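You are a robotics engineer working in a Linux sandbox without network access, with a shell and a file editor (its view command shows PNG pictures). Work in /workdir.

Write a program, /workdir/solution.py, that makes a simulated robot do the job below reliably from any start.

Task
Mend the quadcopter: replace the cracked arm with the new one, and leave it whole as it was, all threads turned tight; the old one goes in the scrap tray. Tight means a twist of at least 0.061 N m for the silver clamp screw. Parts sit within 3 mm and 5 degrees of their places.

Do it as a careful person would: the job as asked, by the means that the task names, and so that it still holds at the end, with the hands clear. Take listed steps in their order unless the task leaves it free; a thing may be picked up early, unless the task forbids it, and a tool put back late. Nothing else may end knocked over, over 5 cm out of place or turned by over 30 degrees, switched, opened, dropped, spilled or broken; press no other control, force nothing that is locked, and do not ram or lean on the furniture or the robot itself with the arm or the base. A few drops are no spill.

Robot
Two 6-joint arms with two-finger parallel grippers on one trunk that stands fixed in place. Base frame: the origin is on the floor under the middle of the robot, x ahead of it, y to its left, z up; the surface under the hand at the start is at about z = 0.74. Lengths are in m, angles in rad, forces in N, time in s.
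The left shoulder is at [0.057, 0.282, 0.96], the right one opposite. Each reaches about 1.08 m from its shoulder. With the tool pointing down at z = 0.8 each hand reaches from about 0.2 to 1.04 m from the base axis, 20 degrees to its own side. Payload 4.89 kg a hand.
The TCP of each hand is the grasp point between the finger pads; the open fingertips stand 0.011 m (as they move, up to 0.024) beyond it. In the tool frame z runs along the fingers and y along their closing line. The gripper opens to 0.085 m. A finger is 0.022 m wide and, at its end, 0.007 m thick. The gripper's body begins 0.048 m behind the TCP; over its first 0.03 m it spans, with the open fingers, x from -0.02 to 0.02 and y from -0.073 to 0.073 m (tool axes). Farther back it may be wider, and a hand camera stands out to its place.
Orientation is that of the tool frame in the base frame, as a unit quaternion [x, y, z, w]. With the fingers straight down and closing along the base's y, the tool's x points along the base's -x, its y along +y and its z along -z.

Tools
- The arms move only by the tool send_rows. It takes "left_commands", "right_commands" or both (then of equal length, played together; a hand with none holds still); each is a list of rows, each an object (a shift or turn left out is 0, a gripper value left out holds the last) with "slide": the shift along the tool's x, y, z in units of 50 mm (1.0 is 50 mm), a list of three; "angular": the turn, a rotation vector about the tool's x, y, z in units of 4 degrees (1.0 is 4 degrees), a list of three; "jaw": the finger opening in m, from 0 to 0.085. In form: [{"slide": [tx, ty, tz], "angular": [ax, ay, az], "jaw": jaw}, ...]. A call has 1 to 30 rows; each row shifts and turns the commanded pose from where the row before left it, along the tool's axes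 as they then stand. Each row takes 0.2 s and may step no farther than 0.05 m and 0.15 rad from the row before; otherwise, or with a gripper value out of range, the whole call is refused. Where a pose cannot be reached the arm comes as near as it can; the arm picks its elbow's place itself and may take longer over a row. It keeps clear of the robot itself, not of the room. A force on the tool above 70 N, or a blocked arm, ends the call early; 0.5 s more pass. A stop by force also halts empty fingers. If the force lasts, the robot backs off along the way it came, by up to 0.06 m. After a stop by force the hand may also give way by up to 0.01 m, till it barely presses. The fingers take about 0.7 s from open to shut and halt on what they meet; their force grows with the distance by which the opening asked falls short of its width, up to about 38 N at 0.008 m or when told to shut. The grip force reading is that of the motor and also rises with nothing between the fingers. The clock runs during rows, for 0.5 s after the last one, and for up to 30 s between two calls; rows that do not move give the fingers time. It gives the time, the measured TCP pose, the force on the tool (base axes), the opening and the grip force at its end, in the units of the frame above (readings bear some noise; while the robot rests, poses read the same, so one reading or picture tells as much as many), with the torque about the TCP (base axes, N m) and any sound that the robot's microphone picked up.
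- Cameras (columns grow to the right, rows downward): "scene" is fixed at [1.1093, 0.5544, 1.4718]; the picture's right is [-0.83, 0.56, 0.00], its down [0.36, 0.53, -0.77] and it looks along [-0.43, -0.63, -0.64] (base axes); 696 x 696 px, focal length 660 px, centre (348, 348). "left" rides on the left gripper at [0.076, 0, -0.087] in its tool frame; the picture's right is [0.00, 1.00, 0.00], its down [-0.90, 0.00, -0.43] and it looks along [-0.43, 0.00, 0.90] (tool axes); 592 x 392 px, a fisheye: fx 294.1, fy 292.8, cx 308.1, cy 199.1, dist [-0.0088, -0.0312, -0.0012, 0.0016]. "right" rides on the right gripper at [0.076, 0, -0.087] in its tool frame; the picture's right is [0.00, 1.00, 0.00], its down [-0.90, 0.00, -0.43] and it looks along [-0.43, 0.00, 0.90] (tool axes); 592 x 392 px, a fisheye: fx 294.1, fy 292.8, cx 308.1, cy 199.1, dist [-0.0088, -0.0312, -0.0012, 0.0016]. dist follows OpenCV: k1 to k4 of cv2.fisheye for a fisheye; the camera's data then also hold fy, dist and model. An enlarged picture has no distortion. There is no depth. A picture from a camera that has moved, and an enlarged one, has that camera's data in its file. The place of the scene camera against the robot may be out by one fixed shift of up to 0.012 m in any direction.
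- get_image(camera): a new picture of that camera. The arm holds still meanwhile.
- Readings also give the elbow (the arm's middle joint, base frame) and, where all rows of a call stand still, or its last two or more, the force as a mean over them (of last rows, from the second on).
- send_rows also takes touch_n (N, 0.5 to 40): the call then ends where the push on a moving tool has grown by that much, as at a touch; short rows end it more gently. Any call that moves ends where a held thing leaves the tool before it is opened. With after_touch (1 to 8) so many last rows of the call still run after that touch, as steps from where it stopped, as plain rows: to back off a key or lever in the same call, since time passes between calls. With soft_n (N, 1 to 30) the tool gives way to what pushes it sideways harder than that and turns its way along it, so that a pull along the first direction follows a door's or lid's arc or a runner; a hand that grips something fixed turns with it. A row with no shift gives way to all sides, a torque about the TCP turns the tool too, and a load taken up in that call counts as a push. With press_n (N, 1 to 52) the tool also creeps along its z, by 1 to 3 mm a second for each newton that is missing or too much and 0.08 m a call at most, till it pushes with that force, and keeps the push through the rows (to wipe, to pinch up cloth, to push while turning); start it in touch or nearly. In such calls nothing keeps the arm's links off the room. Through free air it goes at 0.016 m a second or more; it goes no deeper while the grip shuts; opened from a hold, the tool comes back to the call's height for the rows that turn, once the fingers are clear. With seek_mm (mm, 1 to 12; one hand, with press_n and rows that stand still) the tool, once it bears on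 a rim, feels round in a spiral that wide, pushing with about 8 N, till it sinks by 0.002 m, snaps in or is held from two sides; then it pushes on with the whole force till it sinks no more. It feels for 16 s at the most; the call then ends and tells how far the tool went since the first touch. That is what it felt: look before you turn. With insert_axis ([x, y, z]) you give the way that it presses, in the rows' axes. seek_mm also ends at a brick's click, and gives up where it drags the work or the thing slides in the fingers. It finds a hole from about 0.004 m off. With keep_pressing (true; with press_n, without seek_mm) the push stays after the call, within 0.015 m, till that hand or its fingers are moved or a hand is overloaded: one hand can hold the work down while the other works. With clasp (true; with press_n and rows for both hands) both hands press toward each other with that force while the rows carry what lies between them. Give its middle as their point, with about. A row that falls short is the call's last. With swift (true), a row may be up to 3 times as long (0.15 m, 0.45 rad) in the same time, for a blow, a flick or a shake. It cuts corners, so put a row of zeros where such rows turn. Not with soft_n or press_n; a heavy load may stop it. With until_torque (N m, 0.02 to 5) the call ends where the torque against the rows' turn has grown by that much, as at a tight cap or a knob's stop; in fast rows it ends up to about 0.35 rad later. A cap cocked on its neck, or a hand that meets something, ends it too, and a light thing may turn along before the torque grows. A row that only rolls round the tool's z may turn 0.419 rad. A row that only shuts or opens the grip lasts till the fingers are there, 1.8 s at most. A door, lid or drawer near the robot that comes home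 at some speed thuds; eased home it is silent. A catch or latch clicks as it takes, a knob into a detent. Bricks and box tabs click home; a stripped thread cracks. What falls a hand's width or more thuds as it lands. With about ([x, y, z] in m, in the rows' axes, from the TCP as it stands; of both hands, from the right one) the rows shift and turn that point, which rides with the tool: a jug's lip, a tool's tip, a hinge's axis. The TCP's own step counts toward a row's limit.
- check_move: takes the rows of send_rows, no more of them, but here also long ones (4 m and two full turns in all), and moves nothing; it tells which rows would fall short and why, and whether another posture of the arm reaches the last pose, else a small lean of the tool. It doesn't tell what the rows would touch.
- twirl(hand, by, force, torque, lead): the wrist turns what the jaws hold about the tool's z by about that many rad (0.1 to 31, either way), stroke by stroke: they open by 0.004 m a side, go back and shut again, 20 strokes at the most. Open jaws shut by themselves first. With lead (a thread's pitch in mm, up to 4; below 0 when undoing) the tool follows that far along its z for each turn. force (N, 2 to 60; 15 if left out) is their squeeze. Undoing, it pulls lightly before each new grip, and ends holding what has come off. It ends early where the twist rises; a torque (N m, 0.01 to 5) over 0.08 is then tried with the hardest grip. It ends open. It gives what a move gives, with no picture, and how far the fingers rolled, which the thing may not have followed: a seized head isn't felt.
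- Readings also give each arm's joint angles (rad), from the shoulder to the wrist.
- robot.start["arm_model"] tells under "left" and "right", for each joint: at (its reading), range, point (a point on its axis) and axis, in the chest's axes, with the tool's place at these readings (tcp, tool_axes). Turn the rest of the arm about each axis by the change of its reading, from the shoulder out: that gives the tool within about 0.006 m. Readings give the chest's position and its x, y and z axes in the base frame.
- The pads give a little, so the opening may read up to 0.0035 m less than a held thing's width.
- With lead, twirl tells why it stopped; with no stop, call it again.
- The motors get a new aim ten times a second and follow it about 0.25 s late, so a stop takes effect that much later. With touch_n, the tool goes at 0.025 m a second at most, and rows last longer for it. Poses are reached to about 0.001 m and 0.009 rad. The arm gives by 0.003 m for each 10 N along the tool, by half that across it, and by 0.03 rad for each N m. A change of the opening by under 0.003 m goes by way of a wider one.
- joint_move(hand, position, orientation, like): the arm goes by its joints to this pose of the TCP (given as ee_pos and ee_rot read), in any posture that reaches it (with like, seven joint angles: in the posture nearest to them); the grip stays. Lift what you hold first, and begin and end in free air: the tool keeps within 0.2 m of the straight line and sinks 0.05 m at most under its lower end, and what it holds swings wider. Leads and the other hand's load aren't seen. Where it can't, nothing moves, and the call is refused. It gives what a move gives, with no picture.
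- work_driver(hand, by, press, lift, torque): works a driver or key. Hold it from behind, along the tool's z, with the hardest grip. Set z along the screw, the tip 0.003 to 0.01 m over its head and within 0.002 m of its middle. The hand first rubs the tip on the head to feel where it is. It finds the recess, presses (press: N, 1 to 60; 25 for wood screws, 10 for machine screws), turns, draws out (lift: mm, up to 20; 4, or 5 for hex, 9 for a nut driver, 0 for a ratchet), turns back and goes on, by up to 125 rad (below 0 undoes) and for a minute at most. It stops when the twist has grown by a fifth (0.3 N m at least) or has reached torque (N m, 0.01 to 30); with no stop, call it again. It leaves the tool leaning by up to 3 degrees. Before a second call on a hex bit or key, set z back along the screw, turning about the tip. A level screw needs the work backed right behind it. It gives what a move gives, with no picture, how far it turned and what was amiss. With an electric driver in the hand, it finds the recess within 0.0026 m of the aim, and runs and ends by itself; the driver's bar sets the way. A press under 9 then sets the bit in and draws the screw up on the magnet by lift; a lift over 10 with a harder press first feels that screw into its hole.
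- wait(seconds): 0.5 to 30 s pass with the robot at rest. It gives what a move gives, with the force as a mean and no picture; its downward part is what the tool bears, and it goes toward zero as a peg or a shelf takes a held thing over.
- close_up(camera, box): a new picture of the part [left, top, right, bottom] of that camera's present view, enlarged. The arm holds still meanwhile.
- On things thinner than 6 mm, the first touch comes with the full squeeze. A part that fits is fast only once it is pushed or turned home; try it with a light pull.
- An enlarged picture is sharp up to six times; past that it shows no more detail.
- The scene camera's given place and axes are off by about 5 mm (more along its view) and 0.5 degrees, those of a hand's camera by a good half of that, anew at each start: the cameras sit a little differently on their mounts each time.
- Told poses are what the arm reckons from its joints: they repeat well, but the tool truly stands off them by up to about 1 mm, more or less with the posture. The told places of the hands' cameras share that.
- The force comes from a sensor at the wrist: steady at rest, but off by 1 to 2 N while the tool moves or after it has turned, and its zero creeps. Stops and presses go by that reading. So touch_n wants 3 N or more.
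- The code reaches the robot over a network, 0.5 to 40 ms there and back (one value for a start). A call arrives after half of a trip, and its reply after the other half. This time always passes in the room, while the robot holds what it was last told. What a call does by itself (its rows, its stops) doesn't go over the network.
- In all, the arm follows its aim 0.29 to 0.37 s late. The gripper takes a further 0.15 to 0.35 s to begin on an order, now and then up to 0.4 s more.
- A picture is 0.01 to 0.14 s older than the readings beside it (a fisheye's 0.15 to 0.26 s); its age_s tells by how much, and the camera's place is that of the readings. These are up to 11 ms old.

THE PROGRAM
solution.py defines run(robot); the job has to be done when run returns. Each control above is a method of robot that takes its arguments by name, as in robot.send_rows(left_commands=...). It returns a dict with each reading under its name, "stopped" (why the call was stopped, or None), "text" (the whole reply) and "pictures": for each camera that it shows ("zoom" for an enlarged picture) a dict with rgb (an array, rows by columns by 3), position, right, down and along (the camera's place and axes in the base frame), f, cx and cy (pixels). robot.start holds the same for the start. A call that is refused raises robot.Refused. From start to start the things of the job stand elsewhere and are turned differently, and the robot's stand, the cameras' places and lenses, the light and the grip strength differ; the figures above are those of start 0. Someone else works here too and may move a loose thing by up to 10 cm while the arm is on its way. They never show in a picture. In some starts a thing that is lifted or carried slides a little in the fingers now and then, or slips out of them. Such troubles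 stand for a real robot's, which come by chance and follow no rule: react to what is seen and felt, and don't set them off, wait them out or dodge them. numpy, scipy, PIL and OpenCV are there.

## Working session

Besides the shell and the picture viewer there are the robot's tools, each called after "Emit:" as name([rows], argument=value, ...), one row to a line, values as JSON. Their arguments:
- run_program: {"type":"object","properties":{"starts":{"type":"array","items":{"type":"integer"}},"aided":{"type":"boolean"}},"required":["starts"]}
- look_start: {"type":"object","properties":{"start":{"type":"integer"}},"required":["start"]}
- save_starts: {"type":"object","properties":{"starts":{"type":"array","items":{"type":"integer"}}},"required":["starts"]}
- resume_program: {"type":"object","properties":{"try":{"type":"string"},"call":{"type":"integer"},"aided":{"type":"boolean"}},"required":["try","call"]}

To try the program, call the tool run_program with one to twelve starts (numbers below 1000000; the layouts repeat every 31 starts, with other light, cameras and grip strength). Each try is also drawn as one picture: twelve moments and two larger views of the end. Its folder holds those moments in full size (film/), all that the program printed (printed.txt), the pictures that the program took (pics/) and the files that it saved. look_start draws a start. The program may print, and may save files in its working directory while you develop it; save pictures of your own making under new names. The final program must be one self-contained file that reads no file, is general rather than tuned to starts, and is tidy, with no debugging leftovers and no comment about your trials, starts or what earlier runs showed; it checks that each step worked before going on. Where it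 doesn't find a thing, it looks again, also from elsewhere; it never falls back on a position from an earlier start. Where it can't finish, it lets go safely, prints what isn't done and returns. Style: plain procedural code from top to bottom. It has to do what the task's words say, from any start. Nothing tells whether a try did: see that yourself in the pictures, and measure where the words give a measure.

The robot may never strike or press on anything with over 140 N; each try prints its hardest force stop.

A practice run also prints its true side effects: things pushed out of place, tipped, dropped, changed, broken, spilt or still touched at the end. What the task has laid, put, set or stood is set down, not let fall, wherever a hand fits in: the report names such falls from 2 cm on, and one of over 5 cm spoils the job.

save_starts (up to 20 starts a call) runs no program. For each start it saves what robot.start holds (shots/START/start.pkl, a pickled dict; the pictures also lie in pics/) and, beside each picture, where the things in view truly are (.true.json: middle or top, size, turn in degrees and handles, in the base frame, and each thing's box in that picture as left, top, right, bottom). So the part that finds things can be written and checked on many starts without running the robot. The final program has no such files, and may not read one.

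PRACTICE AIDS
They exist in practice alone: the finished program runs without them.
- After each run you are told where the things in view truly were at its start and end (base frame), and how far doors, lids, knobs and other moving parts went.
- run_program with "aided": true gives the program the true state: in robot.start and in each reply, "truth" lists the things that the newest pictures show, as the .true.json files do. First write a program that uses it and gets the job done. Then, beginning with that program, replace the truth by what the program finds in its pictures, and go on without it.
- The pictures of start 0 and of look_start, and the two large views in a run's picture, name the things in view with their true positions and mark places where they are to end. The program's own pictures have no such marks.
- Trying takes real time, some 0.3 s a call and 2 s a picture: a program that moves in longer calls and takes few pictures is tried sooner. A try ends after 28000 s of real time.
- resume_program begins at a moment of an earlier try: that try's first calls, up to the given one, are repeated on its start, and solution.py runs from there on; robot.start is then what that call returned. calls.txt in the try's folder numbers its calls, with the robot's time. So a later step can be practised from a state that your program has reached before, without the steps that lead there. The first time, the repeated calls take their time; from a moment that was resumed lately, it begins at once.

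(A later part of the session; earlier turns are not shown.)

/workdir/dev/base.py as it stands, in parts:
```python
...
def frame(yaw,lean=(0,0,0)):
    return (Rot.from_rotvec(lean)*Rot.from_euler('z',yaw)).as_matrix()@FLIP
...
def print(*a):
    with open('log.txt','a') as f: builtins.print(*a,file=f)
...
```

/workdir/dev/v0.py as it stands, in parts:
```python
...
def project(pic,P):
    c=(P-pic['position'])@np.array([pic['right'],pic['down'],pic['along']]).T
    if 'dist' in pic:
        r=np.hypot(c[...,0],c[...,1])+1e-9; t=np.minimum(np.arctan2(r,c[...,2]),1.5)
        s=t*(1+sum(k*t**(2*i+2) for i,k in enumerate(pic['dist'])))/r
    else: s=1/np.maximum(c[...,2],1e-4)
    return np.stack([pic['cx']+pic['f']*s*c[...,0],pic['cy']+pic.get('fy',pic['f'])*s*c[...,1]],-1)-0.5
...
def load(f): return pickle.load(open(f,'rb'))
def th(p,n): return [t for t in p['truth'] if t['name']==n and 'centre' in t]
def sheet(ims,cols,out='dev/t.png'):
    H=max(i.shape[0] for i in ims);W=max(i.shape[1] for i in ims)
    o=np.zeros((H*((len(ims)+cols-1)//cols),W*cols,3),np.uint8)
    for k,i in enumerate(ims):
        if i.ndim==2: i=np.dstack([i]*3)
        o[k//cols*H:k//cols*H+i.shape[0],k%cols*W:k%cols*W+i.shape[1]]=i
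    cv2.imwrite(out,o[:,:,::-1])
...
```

View /workdir/dev/t.png

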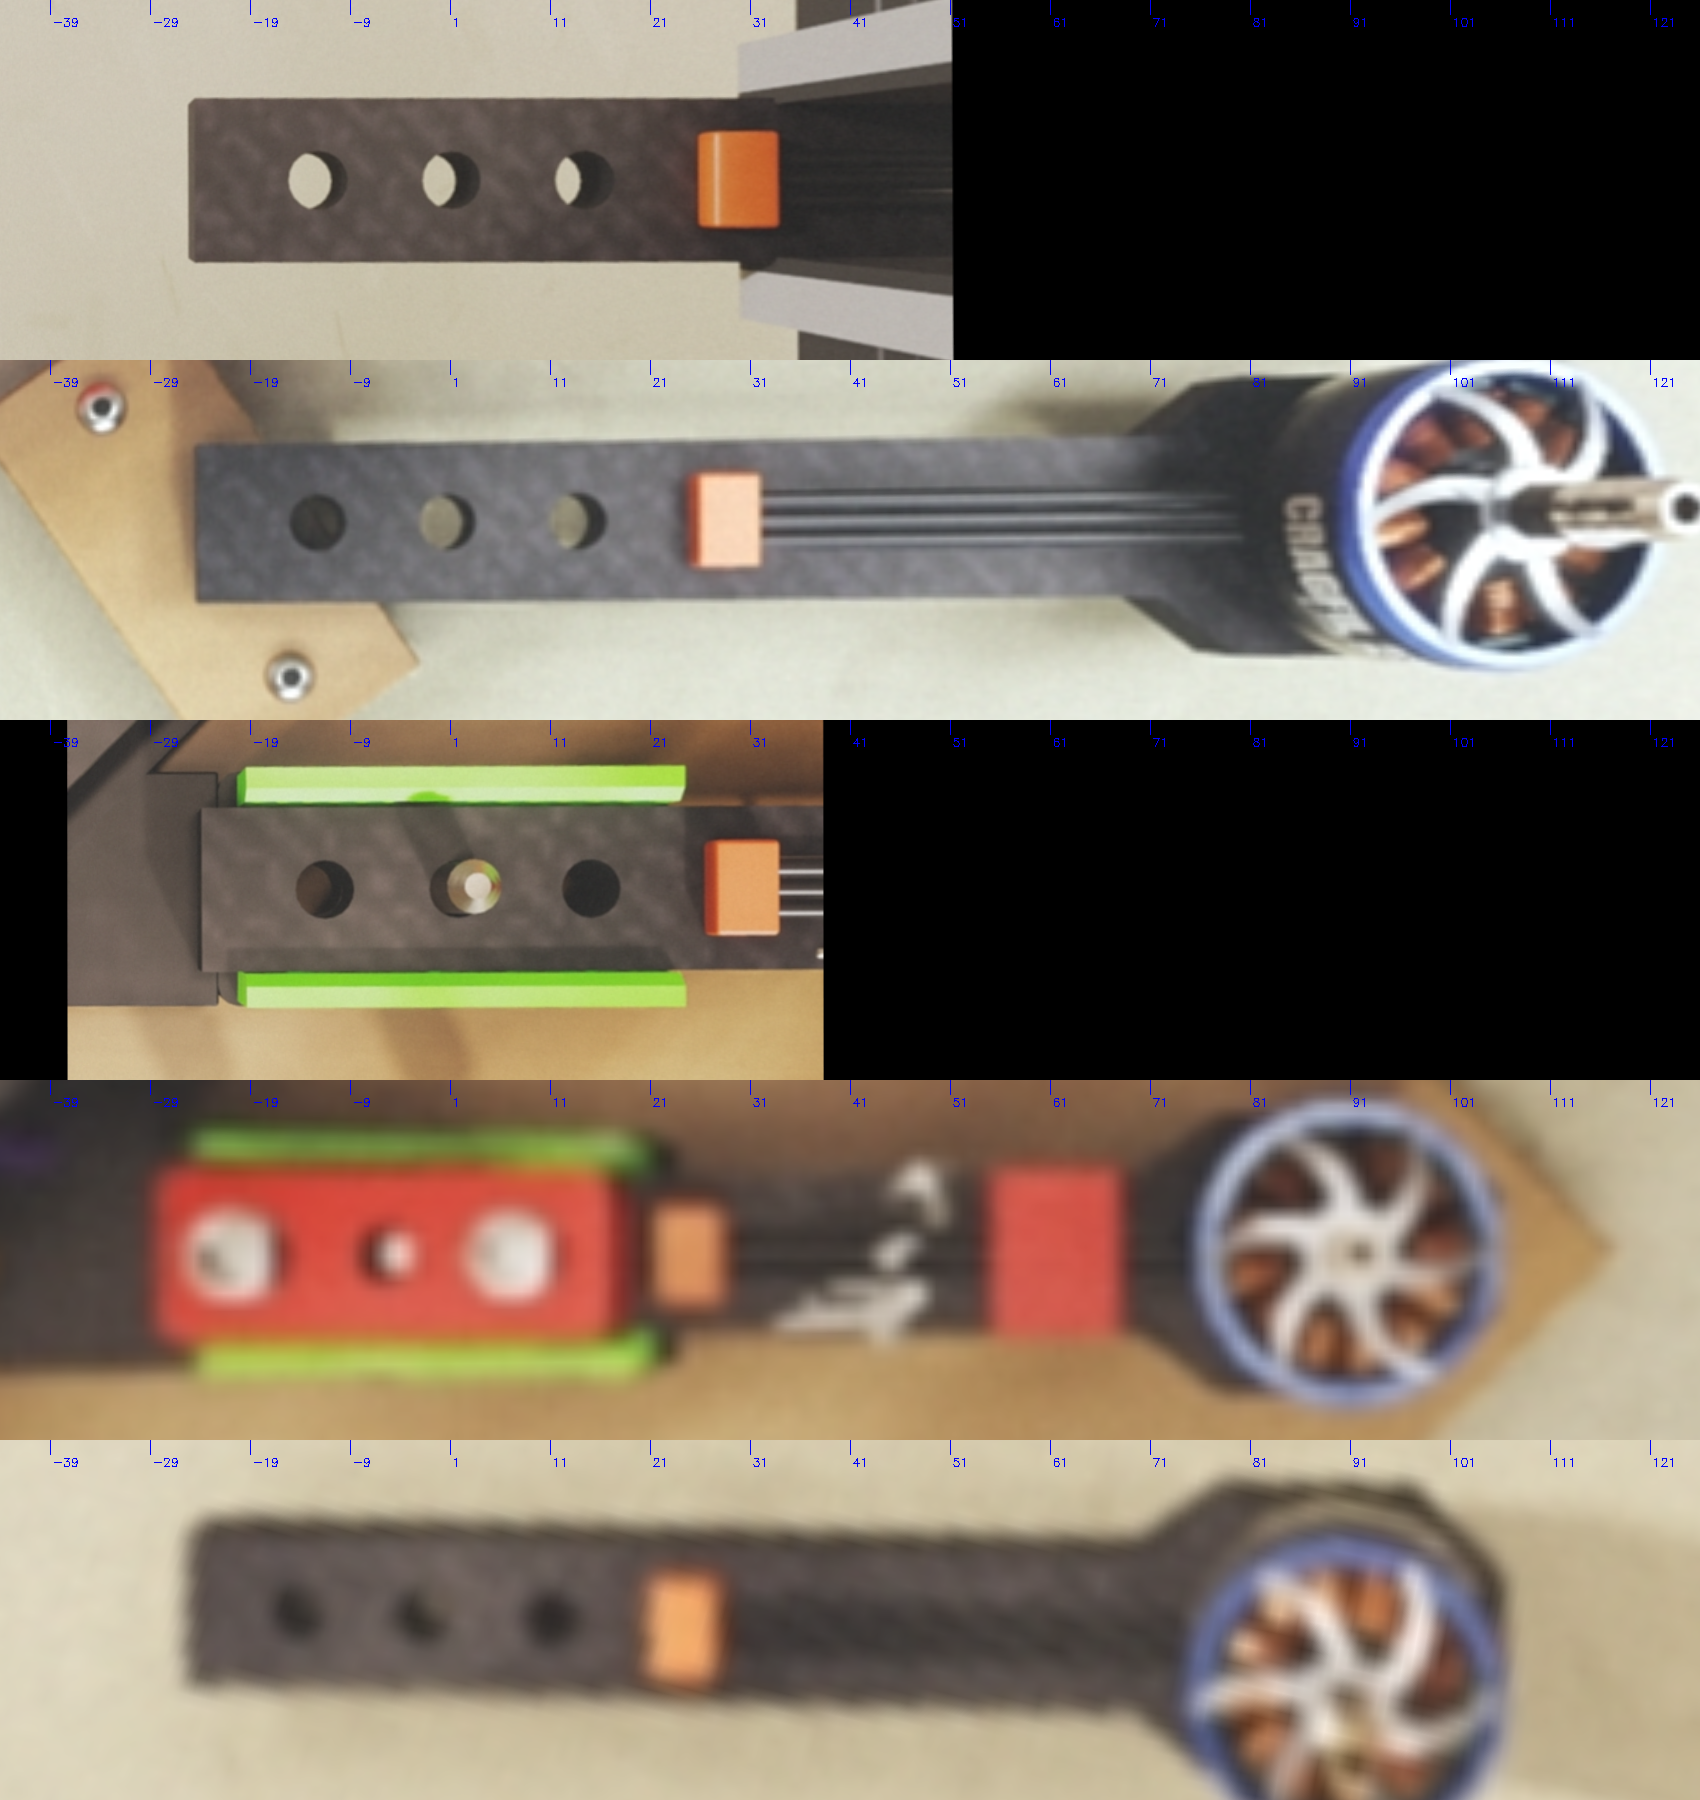

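```bash
cd /workdir; mkdir -p src; cat > src/a_vision.py <<'E'
"""Replaces the cracked arm of a quadcopter with one hand.

The fingers undo the two clamp screws, set the clamp aside with the screws in it, lay the cracked
arm in the tray, seat the new arm, put the clamp back and turn the screws tight.

Poses are 4 x 4 matrices in the base frame. Seat, arms and clamp share one frame when assembled:
its origin is on top of the arm's plate at the middle hole, x runs out to the motor and z is up.
"""
import cv2
import numpy as np
from scipy.optimize import least_squares
from scipy.spatial.transform import Rotation

MM = 0.001
UP = np.array([0.0, 0.0, 1.0])


# ---------------------------------------------------------------- poses

def shift(x=0.0, y=0.0, z=0.0):
    pose = np.eye(4)
    pose[:3, 3] = x, y, z
    return pose


def turn(x=0.0, y=0.0, z=0.0):
    pose = np.eye(4)
    pose[:3, :3] = Rotation.from_rotvec([x, y, z]).as_matrix()
    return pose


def nudge(pose, step):
    return pose @ shift(*step[:3]) @ turn(*step[3:])


def carry(pose, points):
    return points @ pose[:3, :3].T + pose[:3, 3]


def between(first, second):
    return np.linalg.inv(first) @ second


def rotvec(pose):
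    return Rotation.from_matrix(pose[:3, :3]).as_rotvec()


def heading(pose):
    return np.arctan2(pose[1, 0], pose[0, 0])


def wrap(angle):
    return (angle + np.pi) % (2 * np.pi) - np.pi


# ---------------------------------------------------------------- shapes, in mm

ANY, DARK, GREEN, ORANGE, RED = (0, 0, 0), (-0.7, -0.3, 0), (-0.7, 1, -0.3), (1, 0, -0.6), (1, -1, 0)


def edges(corners, z, tint, depth=0, gap=1.5):
    """Edge points along a line and its mirror image: place, outward normal, side's depth, colour."""
    rows = []
    for a, b in zip(np.array(corners[:-1], float), np.array(corners[1:], float)):
        length = np.linalg.norm(b - a)
        count = int(np.ceil(length / gap))
        nx, ny = (a[1] - b[1]) / length, (b[0] - a[0]) / length
        for x, y in a + np.outer((np.arange(count) + 0.5) / count, b - a):
            rows += [[x * MM, s * y * MM, z * MM, nx, s * ny, 0, depth * MM, *tint] for s in (1, -1)]
    return np.array(rows)


def ring(x, z, radius, count=24):
    angles = np.arange(count) * 2 * np.pi / count
    return np.array([[(x + radius * c) * MM, radius * s * MM, z * MM, c, s, 0, 0, *ANY]
                     for c, s in zip(np.cos(angles), np.sin(angles))])


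def spots(xs, ys, z):
    """A grid of points and its mirror image."""
    return np.array([[x, s * y, z] for x in xs for y in ys for s in (1, -1)]) * MM


def heads(raised=0.0):
    return np.vstack([ring(x, 15.6 + raised, 4.1, 32) for x in (-13, 13)])


def four_times(points):
    hub = shift(-69 * MM)
    return np.vstack([carry(hub @ turn(z=k * np.pi / 2) @ np.linalg.inv(hub), points) for k in range(4)])


RAILS = np.vstack([edges([(-20, 11.6), (20, 11.6)], 4, GREEN, 10),
                   edges([(-21, 9.2), (-21, 11.2)], 4, GREEN, 10, 0.3),
                   edges([(21, 11.2), (21, 9.8)], 4, GREEN, 10, 0.2)])
CLAMP = np.vstack([edges([(-18, 8), (18, 8)], 11, ANY), edges([(-21, 0), (-21, 5)], 11, ANY, gap=1),
                   edges([(21, 5), (21, 0)], 11, ANY, gap=1), ring(0, 11, 2.8)])
PLUG = edges([(24, 0), (24, 4.6), (30, 4.6), (30, 0)], 3.5, ORANGE, 3.5, 1)
ARM_ROOT = np.vstack([edges([(-25, 0), (-25, 7)], 0, DARK, 6, 0.7), edges([(-24, 8), (26, 8)], 0, DARK, 6),
                      PLUG] + [ring(x, 0, 2.8, 12) for x in (-13, 0, 13)])
ARM = np.vstack([ARM_ROOT, edges([(26, 8), (69, 8), (77, 13.6)], 0, DARK, 6), ring(93, 20, 14, 32)])
TRAY = np.vstack([edges([(-92, 0), (-92, 40)], 30, RED, 30, 4), edges([(-82, 50), (82, 50)], 30, RED, 30, 4),
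                  edges([(92, 40), (92, 0)], 30, RED, 30, 4)])

# Colour patterns: (colour, whether it shows there, points). The first entry's middle seeds the search.
QUAD_LOOK = [("green", True, spots([0], [10], 3)[:1]),
             ("green", True, spots(range(-16, 17, 8), [10], 3)),
             ("red", True, four_times(spots([-19, -6, 6, 19], [5], 11))),
             ("dark", True, four_times(spots([-40, -30, 36], [4], 0))),
             ("dark", False, four_times(spots([20, 40, 60], [24], -18)))]
ARM_LOOK = [("orange", True, spots([27], [0], 3.5)),
            ("orange", True, spots([26, 28], [0, 3], 3.5)),
            ("dark", True, spots([-21, -7, 7, 20], [0, 5], 0)),
            ("dark", True, spots([35, 52, 73], [5], 0)),
            ("dark", True, spots([78, 84], [10], 0)),
            ("dark", False, spots([-20, 0, 20, 40, 60], [15], -3)),
            ("dark", False, spots([-34], [0, 6], -3))]
NEW_LOOK = ARM_LOOK + [("dark", True, spots([59, 65], [5], 0))]
OLD_LOOK = ARM_LOOK + [("red", True, spots([60, 65], [0, 4], 2))]
TRAY_LOOK = [("red", True, spots([70], [30], 15)[:1]),
             ("red", True, spots(range(-80, 81, 20), [20, 38], 20)),
             ("red", False, spots(range(-80, 81, 40), [66], 20)),
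             ("red", False, spots([-108, 108], [0, 30], 20))]


# ---------------------------------------------------------------- seeing

def develop(picture, mount=None):
    """Adds the camera's pose, corrected by its mount, and the logarithm of the colours."""
    pose = shift(*picture["position"])
    pose[:3, :3] = np.transpose([picture["right"], picture["down"], picture["along"]])
    smooth = cv2.GaussianBlur(np.asarray(picture["rgb"], np.float32), (0, 0), 0.7)
    return dict(picture, pose=pose if mount is None else pose @ mount, smooth=smooth, log=np.log(smooth + 25))


def project(picture, points):
    x, y, z = np.moveaxis(carry(np.linalg.inv(picture["pose"]), points), -1, 0)
    if picture.get("model") == "fisheye":
        radius = np.hypot(x, y) + 1e-9
        angle = np.minimum(np.arctan2(radius, z), 1.5)
        scale = angle * np.polyval([*picture["dist"][::-1], 1], angle ** 2) / radius
    else:
        scale = 1 / np.maximum(z, 1e-3)
    return np.stack([picture["cx"] + picture["f"] * scale * x,
                     picture["cy"] + picture.get("fy", picture["f"]) * scale * y], -1) - 0.5


def sample(image, pixels, border=cv2.BORDER_CONSTANT):
    return cv2.remap(image, pixels.astype(np.float32), None, cv2.INTER_LINEAR, borderMode=border)


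def ramp(values, low, high):
    return np.clip((values - low) / (high - low), 0, 1)


def colour_maps(picture):
    r, g, b = np.moveaxis(picture["smooth"], -1, 0)
    warm = (r - g) / (r + 15)
    light = np.percentile(r, 80)
    return {"red": ramp(warm, 0.1, 0.3) * ramp((g - b) / (np.abs(r - b) + 5), 0.3, 0.18),
            "orange": ramp(warm, 0.12, 0.28) * ramp((g - b) / (np.abs(r - b) + 5), 0.05, 0.15) * ramp(r, 70, 120),
            "green": ramp((g - np.maximum(r, b)) / (g + 15), 0.04, 0.14) * ramp((g - b) / (g + 15), 0.15, 0.3),
            "wood": ramp((r - b) / (r + 15), 0.25, 0.35),
            "dark": ramp(np.maximum(r, g) / light, 0.75, 0.5) * ramp((r - b) / (r + 15), 0.4, 0.25)}


def search(picture, look, resting, around, radius, step):
    """Finds a colour pattern at any heading near a place; resting is its pose over the floor's origin."""
    maps = colour_maps(picture)
    look = [(colour, shows, carry(resting, points)) for colour, shows, points in look]
    anchor = look[0][2].mean(0) * [1, 1, 0]
    line = np.arange(-radius, radius, step)
    grid = np.stack(np.meshgrid(around[0] + line, around[1] + line, [0.0]), -1)[:, :, 0]
    seeds = grid[sample(maps[look[0][0]], project(picture, grid + UP * look[0][2][0, 2])) > 0.3]
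    best, best_score = None, 0.02
    for yaw in np.radians(np.arange(0, 360, 4)):
        places, scores = seeds[::len(seeds) // 30000 + 1], 1.0
        for colour, shows, points in sorted(look[1:], key=lambda entry: entry[0] == look[0][0]):
            if len(places):
                pixels = project(picture, places[:, None] + carry(turn(z=yaw), points - anchor))
                share = sample(maps[colour], pixels).mean(1)
                scores = scores * (share if shows else 1 - share)
                places, scores = places[scores > best_score], scores[scores > best_score]
        if len(places):
            best_score = scores.max()
            best = shift(*places[scores.argmax()]) @ turn(z=yaw) @ shift(*-anchor) @ resting
    return best, best_score


def outline(picture, shape, pose):
    """A shape's edge points as this camera sees them, their normals in the picture and pixels per metre."""
    eye = between(pose, picture["pose"])[:3, 3]
    facing = np.sum((eye - shape[:, :3]) * shape[:, 3:6], 1) > 0
    points = shape[:, :3] - np.outer(facing * shape[:, 6], UP)
    pixels, along, out = (project(picture, carry(pose, points + 1e-4 * way))
                          for way in (0, np.cross(UP, shape[:, 3:6]), shape[:, 3:6]))
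    normals = (along - pixels)[:, ::-1] * [1, -1]
    normals *= np.sign(np.sum(normals * (out - pixels), 1))[:, None]
    normals /= np.linalg.norm(normals, axis=1)[:, None] + 1e-12
    return points, normals, picture["f"] / np.linalg.norm(eye - points.mean(0))


def contrast(picture, pixels, across, tints):
    step = (sample(picture["log"], pixels - across, cv2.BORDER_REPLICATE)
            - sample(picture["log"], pixels + across, cv2.BORDER_REPLICATE))
    inside = np.all((pixels > 0) & (pixels < picture["log"].shape[1::-1]), -1)
    return inside * np.where(tints.any(1), np.maximum(np.sum(step * tints, -1), 0), np.sqrt(np.mean(step ** 2, -1)))


def scan(picture, shape, pose, reach, swing):
    """Slides and turns a shape in its own plane to where its outline best lies on edges."""
    step = max(reach / 10, 0.3 * MM)
    line = np.arange(-reach, reach + step / 2, step)
    slides = np.stack(np.meshgrid(line, line, [0.0]), -1).reshape(-1, 3)
    middle = shape[:, :3].mean(0)
    count = int(swing * np.abs(shape[:, 0] - middle[0]).max() / step / 1.5 + 0.5)
    best, best_score = pose, 0.0
    for yaw in np.arange(-count, count + 1) * swing / max(count, 1):
        turned = pose @ shift(*middle) @ turn(z=yaw) @ shift(*-middle)
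        points, normals, scale = outline(picture, shape, turned)
        pixels = project(picture, carry(turned, slides[:, None] + points))
        strength = contrast(picture, pixels, normals * max(1.2, 0.8 * step * scale), shape[:, 7:])
        scores = np.mean(strength / (strength + 0.25), 1)
        if scores.max() > best_score:
            best, best_score = turned @ shift(*slides[scores.argmax()]), scores.max()
    return best


def match(picture, shape, pose, reach):
    """Pairs a shape's points with the nearest strong edges of a picture."""
    points, normals, scale = outline(picture, shape, pose)
    offsets = np.linspace(-1, 1, 41)
    pixels = project(picture, carry(pose, points)) + offsets[:, None, None] * max(reach * scale, 2.5) * normals
    strength = contrast(picture, pixels, 1.2 * normals, shape[:, 7:])
    peaks = np.zeros_like(strength)
    peaks[1:-1] = strength[1:-1] * (strength[1:-1] >= np.maximum(strength[2:], strength[:-2]))
    pick = np.argmax(peaks * np.exp(-offsets ** 2)[:, None], 0), np.arange(len(points))
    found = peaks[pick] > 0.07
    return points[found], pixels[pick][found], normals[found] / max(0.4, 0.08 * MM * scale)


def misfit(picture, pairs, pose):
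    points, pixels, weighted_normals = pairs
    return np.sum((project(picture, carry(pose, points)) - pixels) * weighted_normals, 1)


def softened(errors):
    return np.sign(errors) * np.sqrt(np.log1p(errors ** 2)) / 3


def settle(pictures, pairs, start, guess, play):
    """The pose that best explains paired edges, kept within its play of the guess."""
    def errors(step):
        pose = nudge(start, step * play)
        away = between(guess, pose)
        return np.concatenate([softened(misfit(picture, found, pose)) for picture, found in zip(pictures, pairs)]
                              + [np.r_[away[:3, 3], rotvec(away)] / play])
    return nudge(start, least_squares(errors, np.zeros(6), max_nfev=25).x * play)


def fit(picture, shape, guess, reach, swing, rise=0.05 * MM, pitch=0.001, roll=0.001):
    """Fits a shape to a picture. Gives its pose and the share of its outline that was seen."""
    pose = scan(picture, shape, guess, reach, swing)
    play = np.array([0.05, 0.05, rise, roll, pitch, 1.0 if swing else 0.001])
    for near in (max(reach / 4, 0.8 * MM), max(reach / 8, 0.5 * MM), 0.4 * MM):
        pairs = match(picture, shape, pose, near)
        pose = settle([picture], [pairs], pose, guess, play)
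    return pose, np.sum(np.abs(misfit(picture, pairs, pose)) < 2.5) / len(shape)
E
cat > dev/u.py <<'E'
import sys,pickle,glob,json,time,numpy as np,cv2
sys.path.insert(0,'/workdir/src')
from a_vision import *
from v0 import load,th,sheet,lab
np.set_printoptions(precision=2,suppress=True,linewidth=170)
def true_pose(t):
    T=shift(*t['centre'])@turn(z=np.radians(t['yaw']))
    n=t['name']
    if 'clamp' in n: return T@shift(0,0,-0.0055)
    if 'arm' in n: return T@turn(y=-np.radians(t['tilt']))@shift(-0.041,0,-0.008)
    if 'tray' in n: return T@shift(0,0,-0.015)
    return T
def diff(A,B):
    d=between(A,B); return np.r_[d[:3,3]*1e3,np.degrees(rotvec(d))]
def draw(pic,shape,pose,im=None,col=(0,255,255)):
    im=np.ascontiguousarray(pic['rgb']).copy() if im is None else im
    pts,n,s=outline(pic,shape,pose)
    for q in project(pic,carry(pose,pts)):
        if np.abs(q).max()<3000: cv2.circle(im,(int(round(q[0]*16)),int(round(q[1]*16))),16,col,-1,cv2.LINE_AA,4)
    return im
E
cat > dev/t_scene.py <<'E'
from u import *
for s in range(31):
    st=load(f'shots/{s}/start.pkl'); tr=json.load(open(f'shots/{s}/pics/000_scene.true.json'))
    p=develop(st['pictures']['scene']); p['truth']=tr['things']; out=f'{s:2d}'
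    for n,look,rest,step in (('red arm clamp',QUAD_LOOK,shift(z=0.764),0.002),('new arm',NEW_LOOK,shift(z=0.753)@turn(y=-0.05),0.002),('scrap tray',TRAY_LOOK,shift(z=0.74),0.006)):
        t0=time.time(); T,sc=search(p,look,rest,(0.65,0),0.6,step)
        t=th(p,n)
        if T is None or not t: out+=f' | {n[:3]} NONE {sc:.2f}'; continue
        d=diff(true_pose(t[0]),T)
        if 'tray' in n: d[5]=(d[5]+90)%180-90
        out+=f' | {sc:.2f} {np.hypot(*d[:2]):5.1f}mm {d[5]:4.0f} {time.time()-t0:.1f}s'
    print(out)
E
python dev/t_scene.py
```

```text
 0 | 0.11  26.3mm   -8 0.1s | 0.92   7.1mm    0 1.2s | 1.00  11.2mm    0 0.1s
 1 | 0.38  15.1mm    0 0.1s | 0.59   8.7mm    4 0.9s | 0.99   6.9mm   -7 0.1s
 2 | 0.12  12.2mm   -4 0.1s | 0.68  12.9mm   -2 1.3s | 1.00  14.5mm    0 0.1s
 3 | 0.15  14.8mm    0 0.1s | 0.32   9.7mm   -0 1.2s | 0.61  58.5mm  -70 0.1s
 4 | 0.13  13.1mm   -4 0.1s | 0.78  15.0mm   -3 1.4s | 0.70  25.4mm    3 0.1s
 5 | 0.12  21.0mm   -4 0.1s | 0.90   5.3mm   -0 1.2s | 1.00   6.8mm   -1 0.1s
 6 | 0.11  24.9mm   -8 0.1s | 0.91   3.9mm   -1 0.7s | 0.87   3.9mm    1 0.1s
 7 | 0.42  15.2mm    0 0.1s | 0.70  14.0mm    2 0.6s | 1.00  15.3mm   -6 0.1s
 8 | 0.12  22.1mm   -8 0.0s | 0.79   5.8mm   -0 0.2s | 1.00  10.2mm   -5 0.1s
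 9 | 0.37   7.1mm   -1 0.1s | 0.66   8.8mm   -2 1.1s | 0.89  11.8mm    1 0.1s
10 | 0.11  19.0mm   -5 0.1s | 0.73  14.0mm    1 0.1s | 1.00  21.9mm   -7 0.1s
11 | 0.60   2.0mm   -1 0.0s | 0.67   5.6mm   -5 0.9s | 0.73  12.6mm    6 0.1s
12 | 0.84  10.2mm    0 0.1s | 0.82   8.1mm   -1 0.2s | 0.69  51.6mm  -13 0.1s
13 | 0.13  25.0mm   -4 0.1s | 0.57  10.4mm   -2 0.4s | 0.62  51.3mm    3 0.1s
14 | 0.65   3.2mm    0 0.0s | 0.73   2.3mm    3 0.7s | 1.00  10.4mm    1 0.1s
15 | 0.14  12.6mm   -4 0.1s | 0.80  13.2mm   -3 0.3s | 1.00  13.5mm    0 0.1s
16 | 0.11  15.5mm   -4 0.1s | 0.86   9.5mm    0 1.1s | 1.00   6.7mm   -4 0.1s
17 | 0.12  13.4mm   -4 0.1s | 0.79   7.6mm    3 0.6s | 1.00   7.4mm   -1 0.1s
18 | 0.14  22.4mm   -4 0.1s | 0.59  11.6mm   -1 1.1s | 0.56  68.3mm    8 0.1s
19 | 0.13  16.0mm   -4 0.1s | 0.34  56.3mm  164 1.5s | 1.00   3.7mm    1 0.1s
20 | 0.13  11.8mm   -4 0.1s | 0.53  11.9mm    0 0.4s | 0.99   9.1mm   -1 0.1s
21 | 0.12  11.9mm   -8 0.1s | 0.51   7.5mm   -2 1.3s | 0.79  13.5mm    1 0.1s
22 | 0.12  18.1mm   -1 0.1s | 0.69   8.4mm   -3 0.7s | 0.65   6.2mm    1 0.1s
23 | 0.13  14.5mm   -4 0.1s | 0.57   5.3mm   -2 0.9s | 0.60  62.3mm    4 0.1s
24 | 0.12  27.9mm   -8 0.1s | 0.34  11.6mm   -3 1.9s | 1.00   7.3mm   -6 0.1s
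25 | 0.11  14.1mm   -8 0.1s | 0.64  16.7mm   -4 0.7s | 1.00  18.1mm   -1 0.1s
26 | 0.37  14.8mm    0 0.1s | 0.65  15.1mm   -1 0.5s | 1.00  15.0mm   -1 0.1s
27 | 0.35   3.2mm    0 0.1s | 0.50   8.5mm   -3 0.7s | 1.00   4.2mm   -1 0.1s
28 | 0.52  16.6mm    0 0.1s | 1.00  12.2mm    1 0.9s | 0.97   9.8mm    2 0.1s
29 | 0.12   6.2mm   -4 0.1s | 0.68  15.8mm   -1 0.9s | 0.56  30.4mm   -8 0.1s
30 | 0.12  15.9mm   -8 0.1s | 0.53   5.7mm    1 1.1s | 1.00   6.5mm    0 0.1s
```

```bash
cd /workdir; cat > dev/t_col.py <<'E'
from u import *
res={}
def add(n,p,P):
    px=project(p,P)[None]; c=np.median(sample(p['smooth'],px)[0],0)
    if c.sum()>0: res.setdefault(n,[]).append(np.r_[c,np.percentile(p['smooth'][...,0],80)])
def do(p,k):
    for t in th(p,'scrap tray'): add(k+'tray',p,carry(true_pose(t),spots(range(-60,61,10),[10,25],15)))
    for t in th(p,'red arm clamp'): add(k+'wood',p,carry(true_pose(t),four_times(spots([0,20],[40,50],-18))))
    for t in th(p,'new arm'):
        T,q=fit(p,ARM,true_pose(t),0.02 if k=='s' else 0.008,0.1)
        if q<0.5: continue
        add(k+'table',p,carry(T,spots(range(-20,100,10),[25],-12)))
        add(k+'orange',p,carry(T,spots([27],[0,1],3.5)))
        add(k+'dark',p,carry(T,spots(range(-20,70,5),[5],0)))
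for s in range(31):
    st=load(f'shots/{s}/start.pkl')
    for cam in ('scene','left','right'):
        p=develop(st['pictures'][cam]); p['truth']=json.load(open(f'shots/{s}/pics/000_{cam}.true.json'))['things']; do(p,'s' if cam=='scene' else 'h')
for f in glob.glob('runs/008*/k*_newwide.pkl'): do(develop(load(f)),'n')
for n,v in sorted(res.items(),key=lambda x:x[0][1:]):
    r,g,b,l=np.array(v).T
    f=lambda x:np.percentile(x,[0,10,50,90,100])
    print(f'{n:8s}',len(v),'R/l',f(r/l),'warm',f((r-g)/(r+15)),'hue',f((g-b)/(abs(r-b)+5)),'sat',f((r-b)/(r+15)))
E
python dev/t_col.py
```

```text
sdark    31 R/l [0.32 0.33 0.34 0.38 0.43] warm [-0.03  0.01  0.05  0.1   0.12] hue [-0.33 -0.16  0.2   0.35  0.36] sat [-0.05 -0.    0.09  0.15  0.21]
hdark    61 R/l [0.32 0.36 0.41 0.5  0.56] warm [-0.01  0.02  0.06  0.1   0.14] hue [-0.33  0.18  0.34  0.45  0.48] sat [0.   0.05 0.12 0.2  0.26]
ndark    12 R/l [0.33 0.35 0.42 0.5  0.5 ] warm [-0.04  0.01  0.05  0.08  0.1 ] hue [-0.43 -0.36  0.23  0.35  0.4 ] sat [-0.09 -0.03  0.08  0.14  0.16]
sorange  31 R/l [0.97 1.03 1.09 1.14 1.16] warm [0.28 0.3  0.37 0.43 0.45] hue [0.28 0.3  0.37 0.45 0.47] sat [0.51 0.55 0.58 0.64 0.7 ]
horange  61 R/l [0.83 0.92 1.01 1.09 1.16] warm [0.18 0.23 0.29 0.35 0.4 ] hue [0.32 0.35 0.4  0.43 0.46] sat [0.32 0.43 0.51 0.56 0.6 ]
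norange  12 R/l [1.06 1.06 1.1  1.13 1.13] warm [0.2  0.2  0.28 0.38 0.39] hue [0.39 0.39 0.42 0.46 0.47] sat [0.35 0.37 0.52 0.65 0.67]
stable   31 R/l [0.83 0.88 0.93 0.97 0.99] warm [-0.04  0.02  0.04  0.06  0.08] hue [0.55 0.6  0.69 0.74 1.15] sat [0.08 0.13 0.18 0.23 0.29]
htable   61 R/l [0.82 0.89 0.97 1.02 1.05] warm [-0.04  0.01  0.03  0.06  0.12] hue [0.52 0.6  0.68 0.78 1.2 ] sat [0.02 0.09 0.13 0.2  0.41]
ntable   12 R/l [0.91 0.93 0.96 0.97 0.98] warm [-0.04  0.01  0.02  0.06  0.07] hue [0.61 0.61 0.68 0.77 1.45] sat [0.01 0.07 0.15 0.2  0.27]
stray    31 R/l [0.7  0.83 0.92 0.97 1.1 ] warm [0.51 0.54 0.6  0.62 0.64] hue [-0.06  0.02  0.04  0.05  0.07] sat [0.48 0.56 0.63 0.65 0.67]
htray    62 R/l [0.88 0.92 0.96 1.03 1.07] warm [0.47 0.52 0.59 0.61 0.63] hue [0.   0.03 0.06 0.09 0.1 ] sat [0.51 0.55 0.62 0.65 0.67]
ntray    12 R/l [0.38 0.69 0.82 0.86 0.87] warm [0.19 0.51 0.54 0.58 0.59] hue [-0.    0.01  0.04  0.07  0.12] sat [0.23 0.53 0.55 0.61 0.64]
swood    31 R/l [0.67 0.75 0.87 0.93 0.98] warm [0.1  0.16 0.2  0.23 0.28] hue [0.4  0.45 0.53 0.61 0.67] sat [0.33 0.41 0.45 0.49 0.52]
hwood    62 R/l [0.29 0.35 0.75 0.88 0.98] warm [-0.    0.03  0.15  0.23  0.35] hue [0.12 0.3  0.54 0.66 0.86] sat [0.   0.11 0.37 0.47 0.53]
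nwood    1 R/l [0.44 0.44 0.44 0.44 0.44] warm [0.17 0.17 0.17 0.17 0.17] hue [0.31 0.31 0.31 0.31 0.31] sat [0.27 0.27 0.27 0.27 0.27]
```

```bash
cd /workdir; cat > dev/t_map.py <<'E'
from u import *
ims=[]
for s in (19,18,3,29,24):
    st=load(f'shots/{s}/start.pkl'); p=develop(st['pictures']['scene']); p['truth']=json.load(open(f'shots/{s}/pics/000_scene.true.json'))['things']
    c=project(p,np.array(th(p,'new arm')[0]['centre'])*0.6+0.4*np.array(th(p,'scrap tray')[0]['centre'])).astype(int); m=colour_maps(p)
    cr=lambda a:cv2.resize(a[max(0,c[1]-90):c[1]+90,max(0,c[0]-130):c[0]+130],None,fx=2,fy=2)
    ims+=[lab(cr(p['rgb']),str(s)),cr((np.dstack([m['red'],m['green'],m['dark']])*255).astype(np.uint8)),cr((m['orange']*255).astype(np.uint8))]
sheet(ims,3)
E
python dev/t_map.py
```

```text
(no output)
```

View /workdir/dev/t.png

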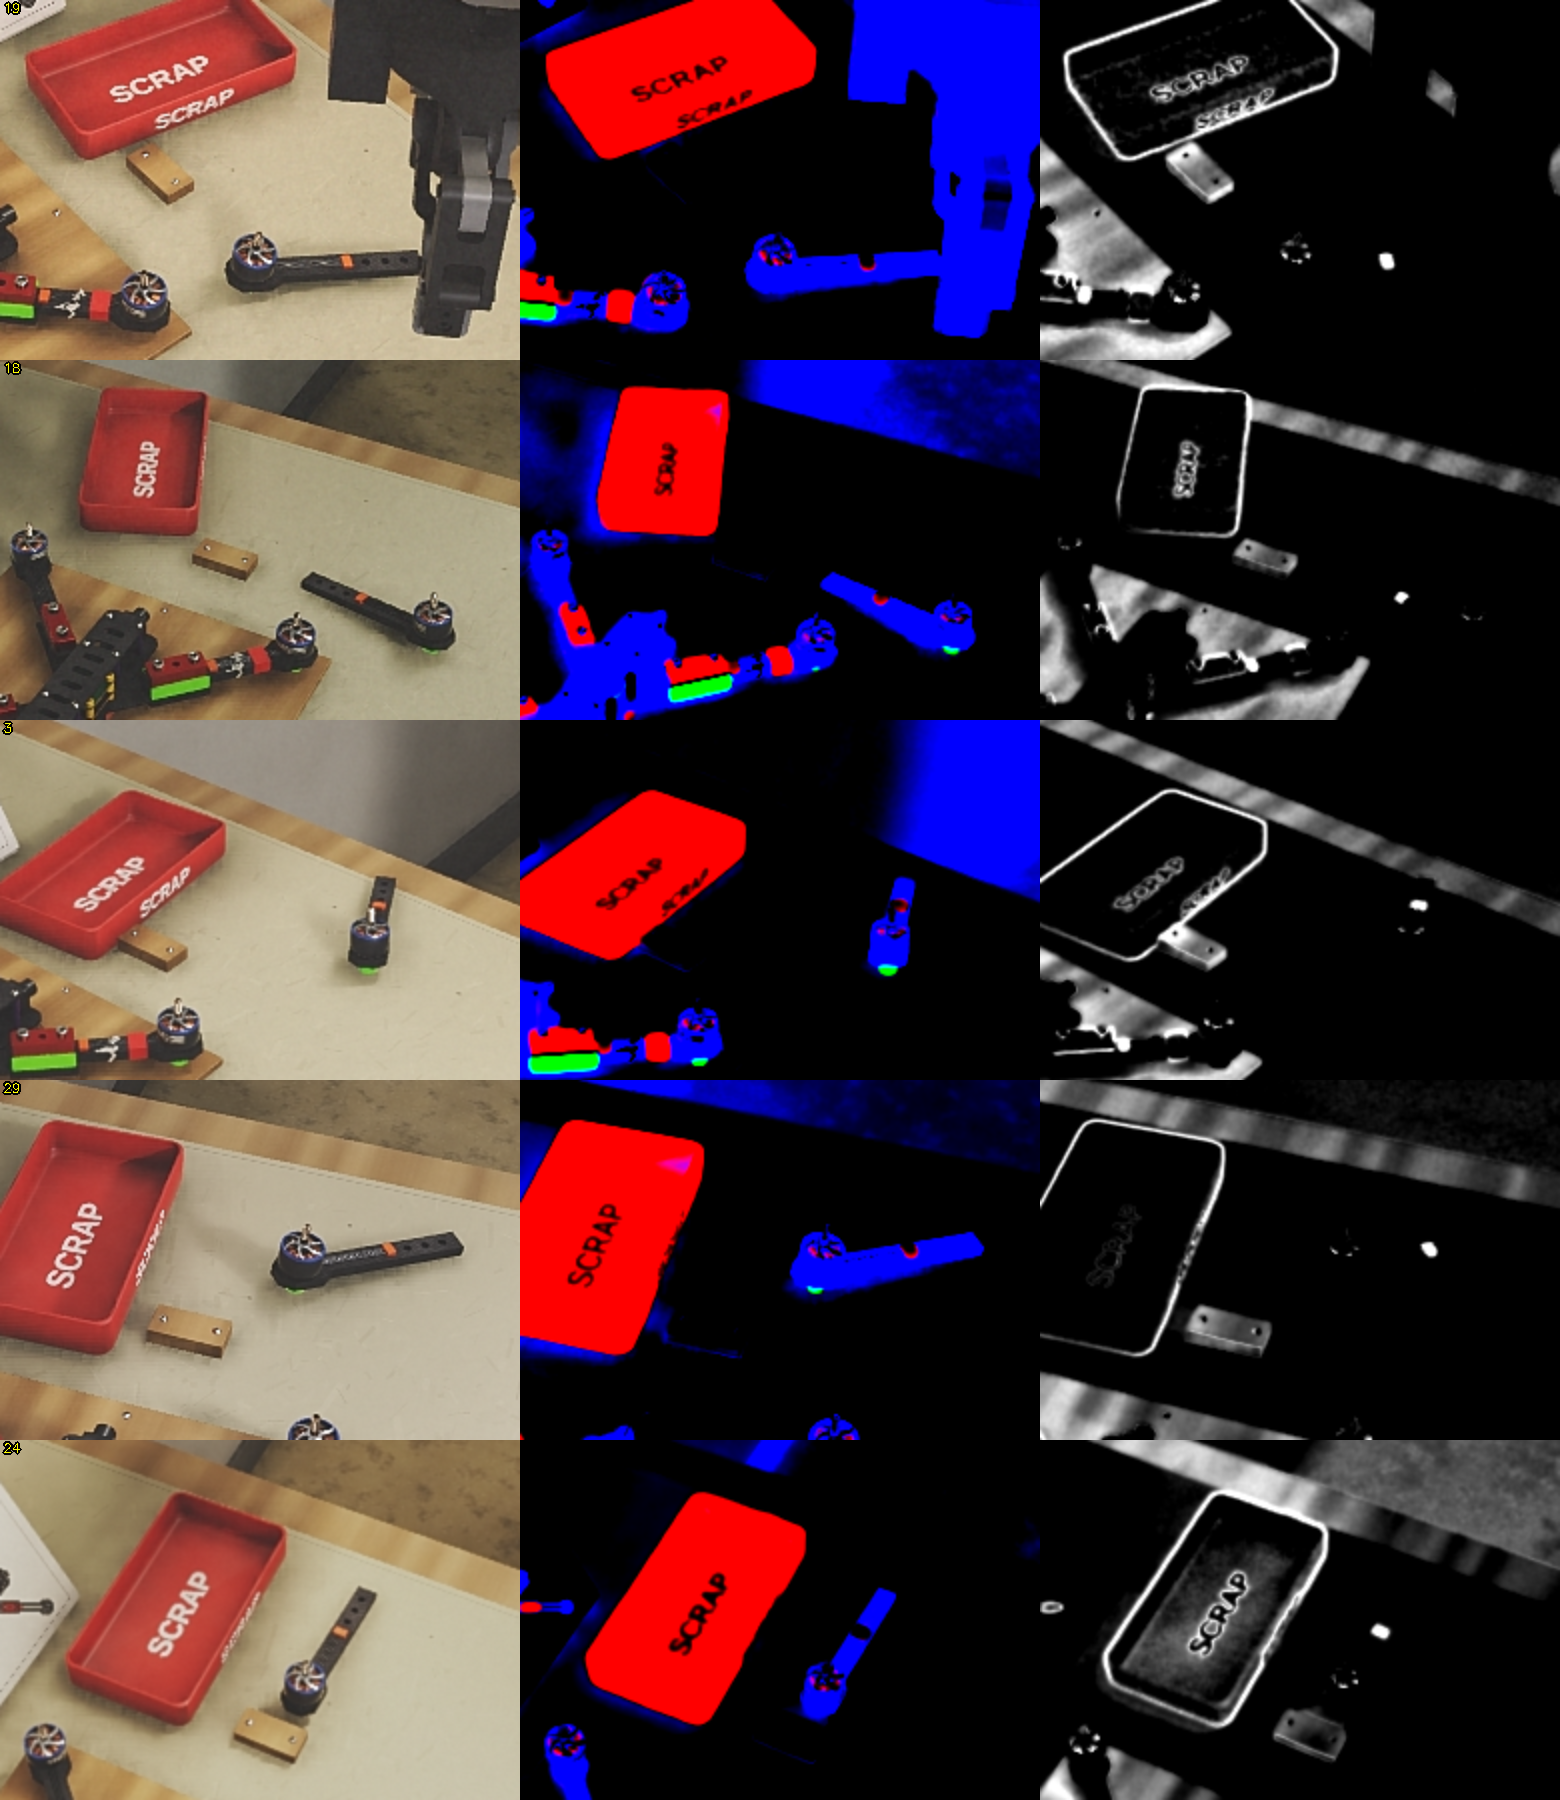

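```bash
cd /workdir; cat > dev/t_fit.py <<'E'
from u import *
cases=[('cal','red arm clamp',np.vstack([CLAMP,heads(),RAILS]),dict(reach=0.009,swing=0.06,rise=0.004)),
('oldarm','cracked arm',RAILS,dict(reach=0.006,swing=0.04,rise=0.004)),
('new','new arm',ARM,dict(reach=0.008,swing=0.1,rise=0.006,pitch=0.08,roll=0.03)),
('newheld','new arm',ARM_ROOT,dict(reach=0.006,swing=0.02,rise=0.004,pitch=0.1)),
('parked','red arm clamp',CLAMP,dict(reach=0.006,swing=0.1,rise=0.004)),
('clampheld','red arm clamp',np.vstack([CLAMP,heads()]),dict(reach=0.006,swing=0.02,rise=0.004,pitch=0.1)),
('tray','scrap tray',TRAY,dict(reach=0.02,swing=0.2))]
ims=[]
for name,obj,shape,k in cases:
    if len(sys.argv)>1 and name not in sys.argv[1:]: continue
    R=[];t0=time.time()
    for f in sorted(glob.glob(f'runs/008*/k*_{name}.pkl')):
        p=develop(load(f)); t=th(p,obj)
        if not t: continue
        G=true_pose(t[0]); T,q=fit(p,shape,G,**k); R.append((q,f,diff(G,T),p,T))
    R.sort(key=lambda r:r[0]); D=np.array([r[2] for r in R])
    print(name,len(R),f'{(time.time()-t0)/len(R):.2f}s','share',np.percentile([r[0] for r in R],[0,10,50,90,100]),'mean',D.mean(0),'sd',D.std(0))
    for r in (R[0],R[len(R)//2]): ims.append(lab(cv2.resize(draw(r[3],shape,r[4]),None,fx=0.75,fy=0.75,interpolation=cv2.INTER_AREA),f'{r[1][9:-4]} {r[0]:.2f}'))
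sheet(ims,4)
E
python dev/t_fit.py
```

```text
cal 60 0.10s share [0.58 0.67 0.76 0.86 0.87] mean [-0.17  0.04  0.27  0.    0.   -0.47] sd [1.78 1.7  3.53 0.   0.01 0.69]
oldarm 12 0.05s share [1. 1. 1. 1. 1.] mean [-0.05  1.68 -0.91 -0.    0.    0.03] sd [1.55 1.76 3.61 0.   0.   0.21]
new 24 0.24s share [0.02 0.67 0.85 0.89 0.91] mean [-0.76  1.1   0.24  0.35 -0.63  0.41] sd [2.02 2.31 3.33 0.55 1.3  2.21]
newheld 24 0.07s share [0.   0.   0.84 0.99 1.  ] mean [-0.75  0.65 -0.24  0.    1.27  0.04] sd [1.82 1.25 4.48 0.   1.56 0.38]
parked 20 0.08s share [0.29 0.37 0.53 0.78 0.87] mean [-0.51  0.37  0.52 -0.   -0.    0.29] sd [3.25 1.88 2.95 0.   0.   0.69]
clampheld 8 0.08s share [0.48 0.53 0.64 0.68 0.7 ] mean [-0.08  1.31 -0.76 -0.   -0.71  0.22] sd [1.95 1.22 2.95 0.   0.82 0.53]
tray 12 0.13s share [0.37 0.42 0.59 0.81 0.82] mean [ 1.28  2.26 -0.   -0.   -0.    0.12] sd [3.82 1.75 0.   0.   0.   0.25]
```

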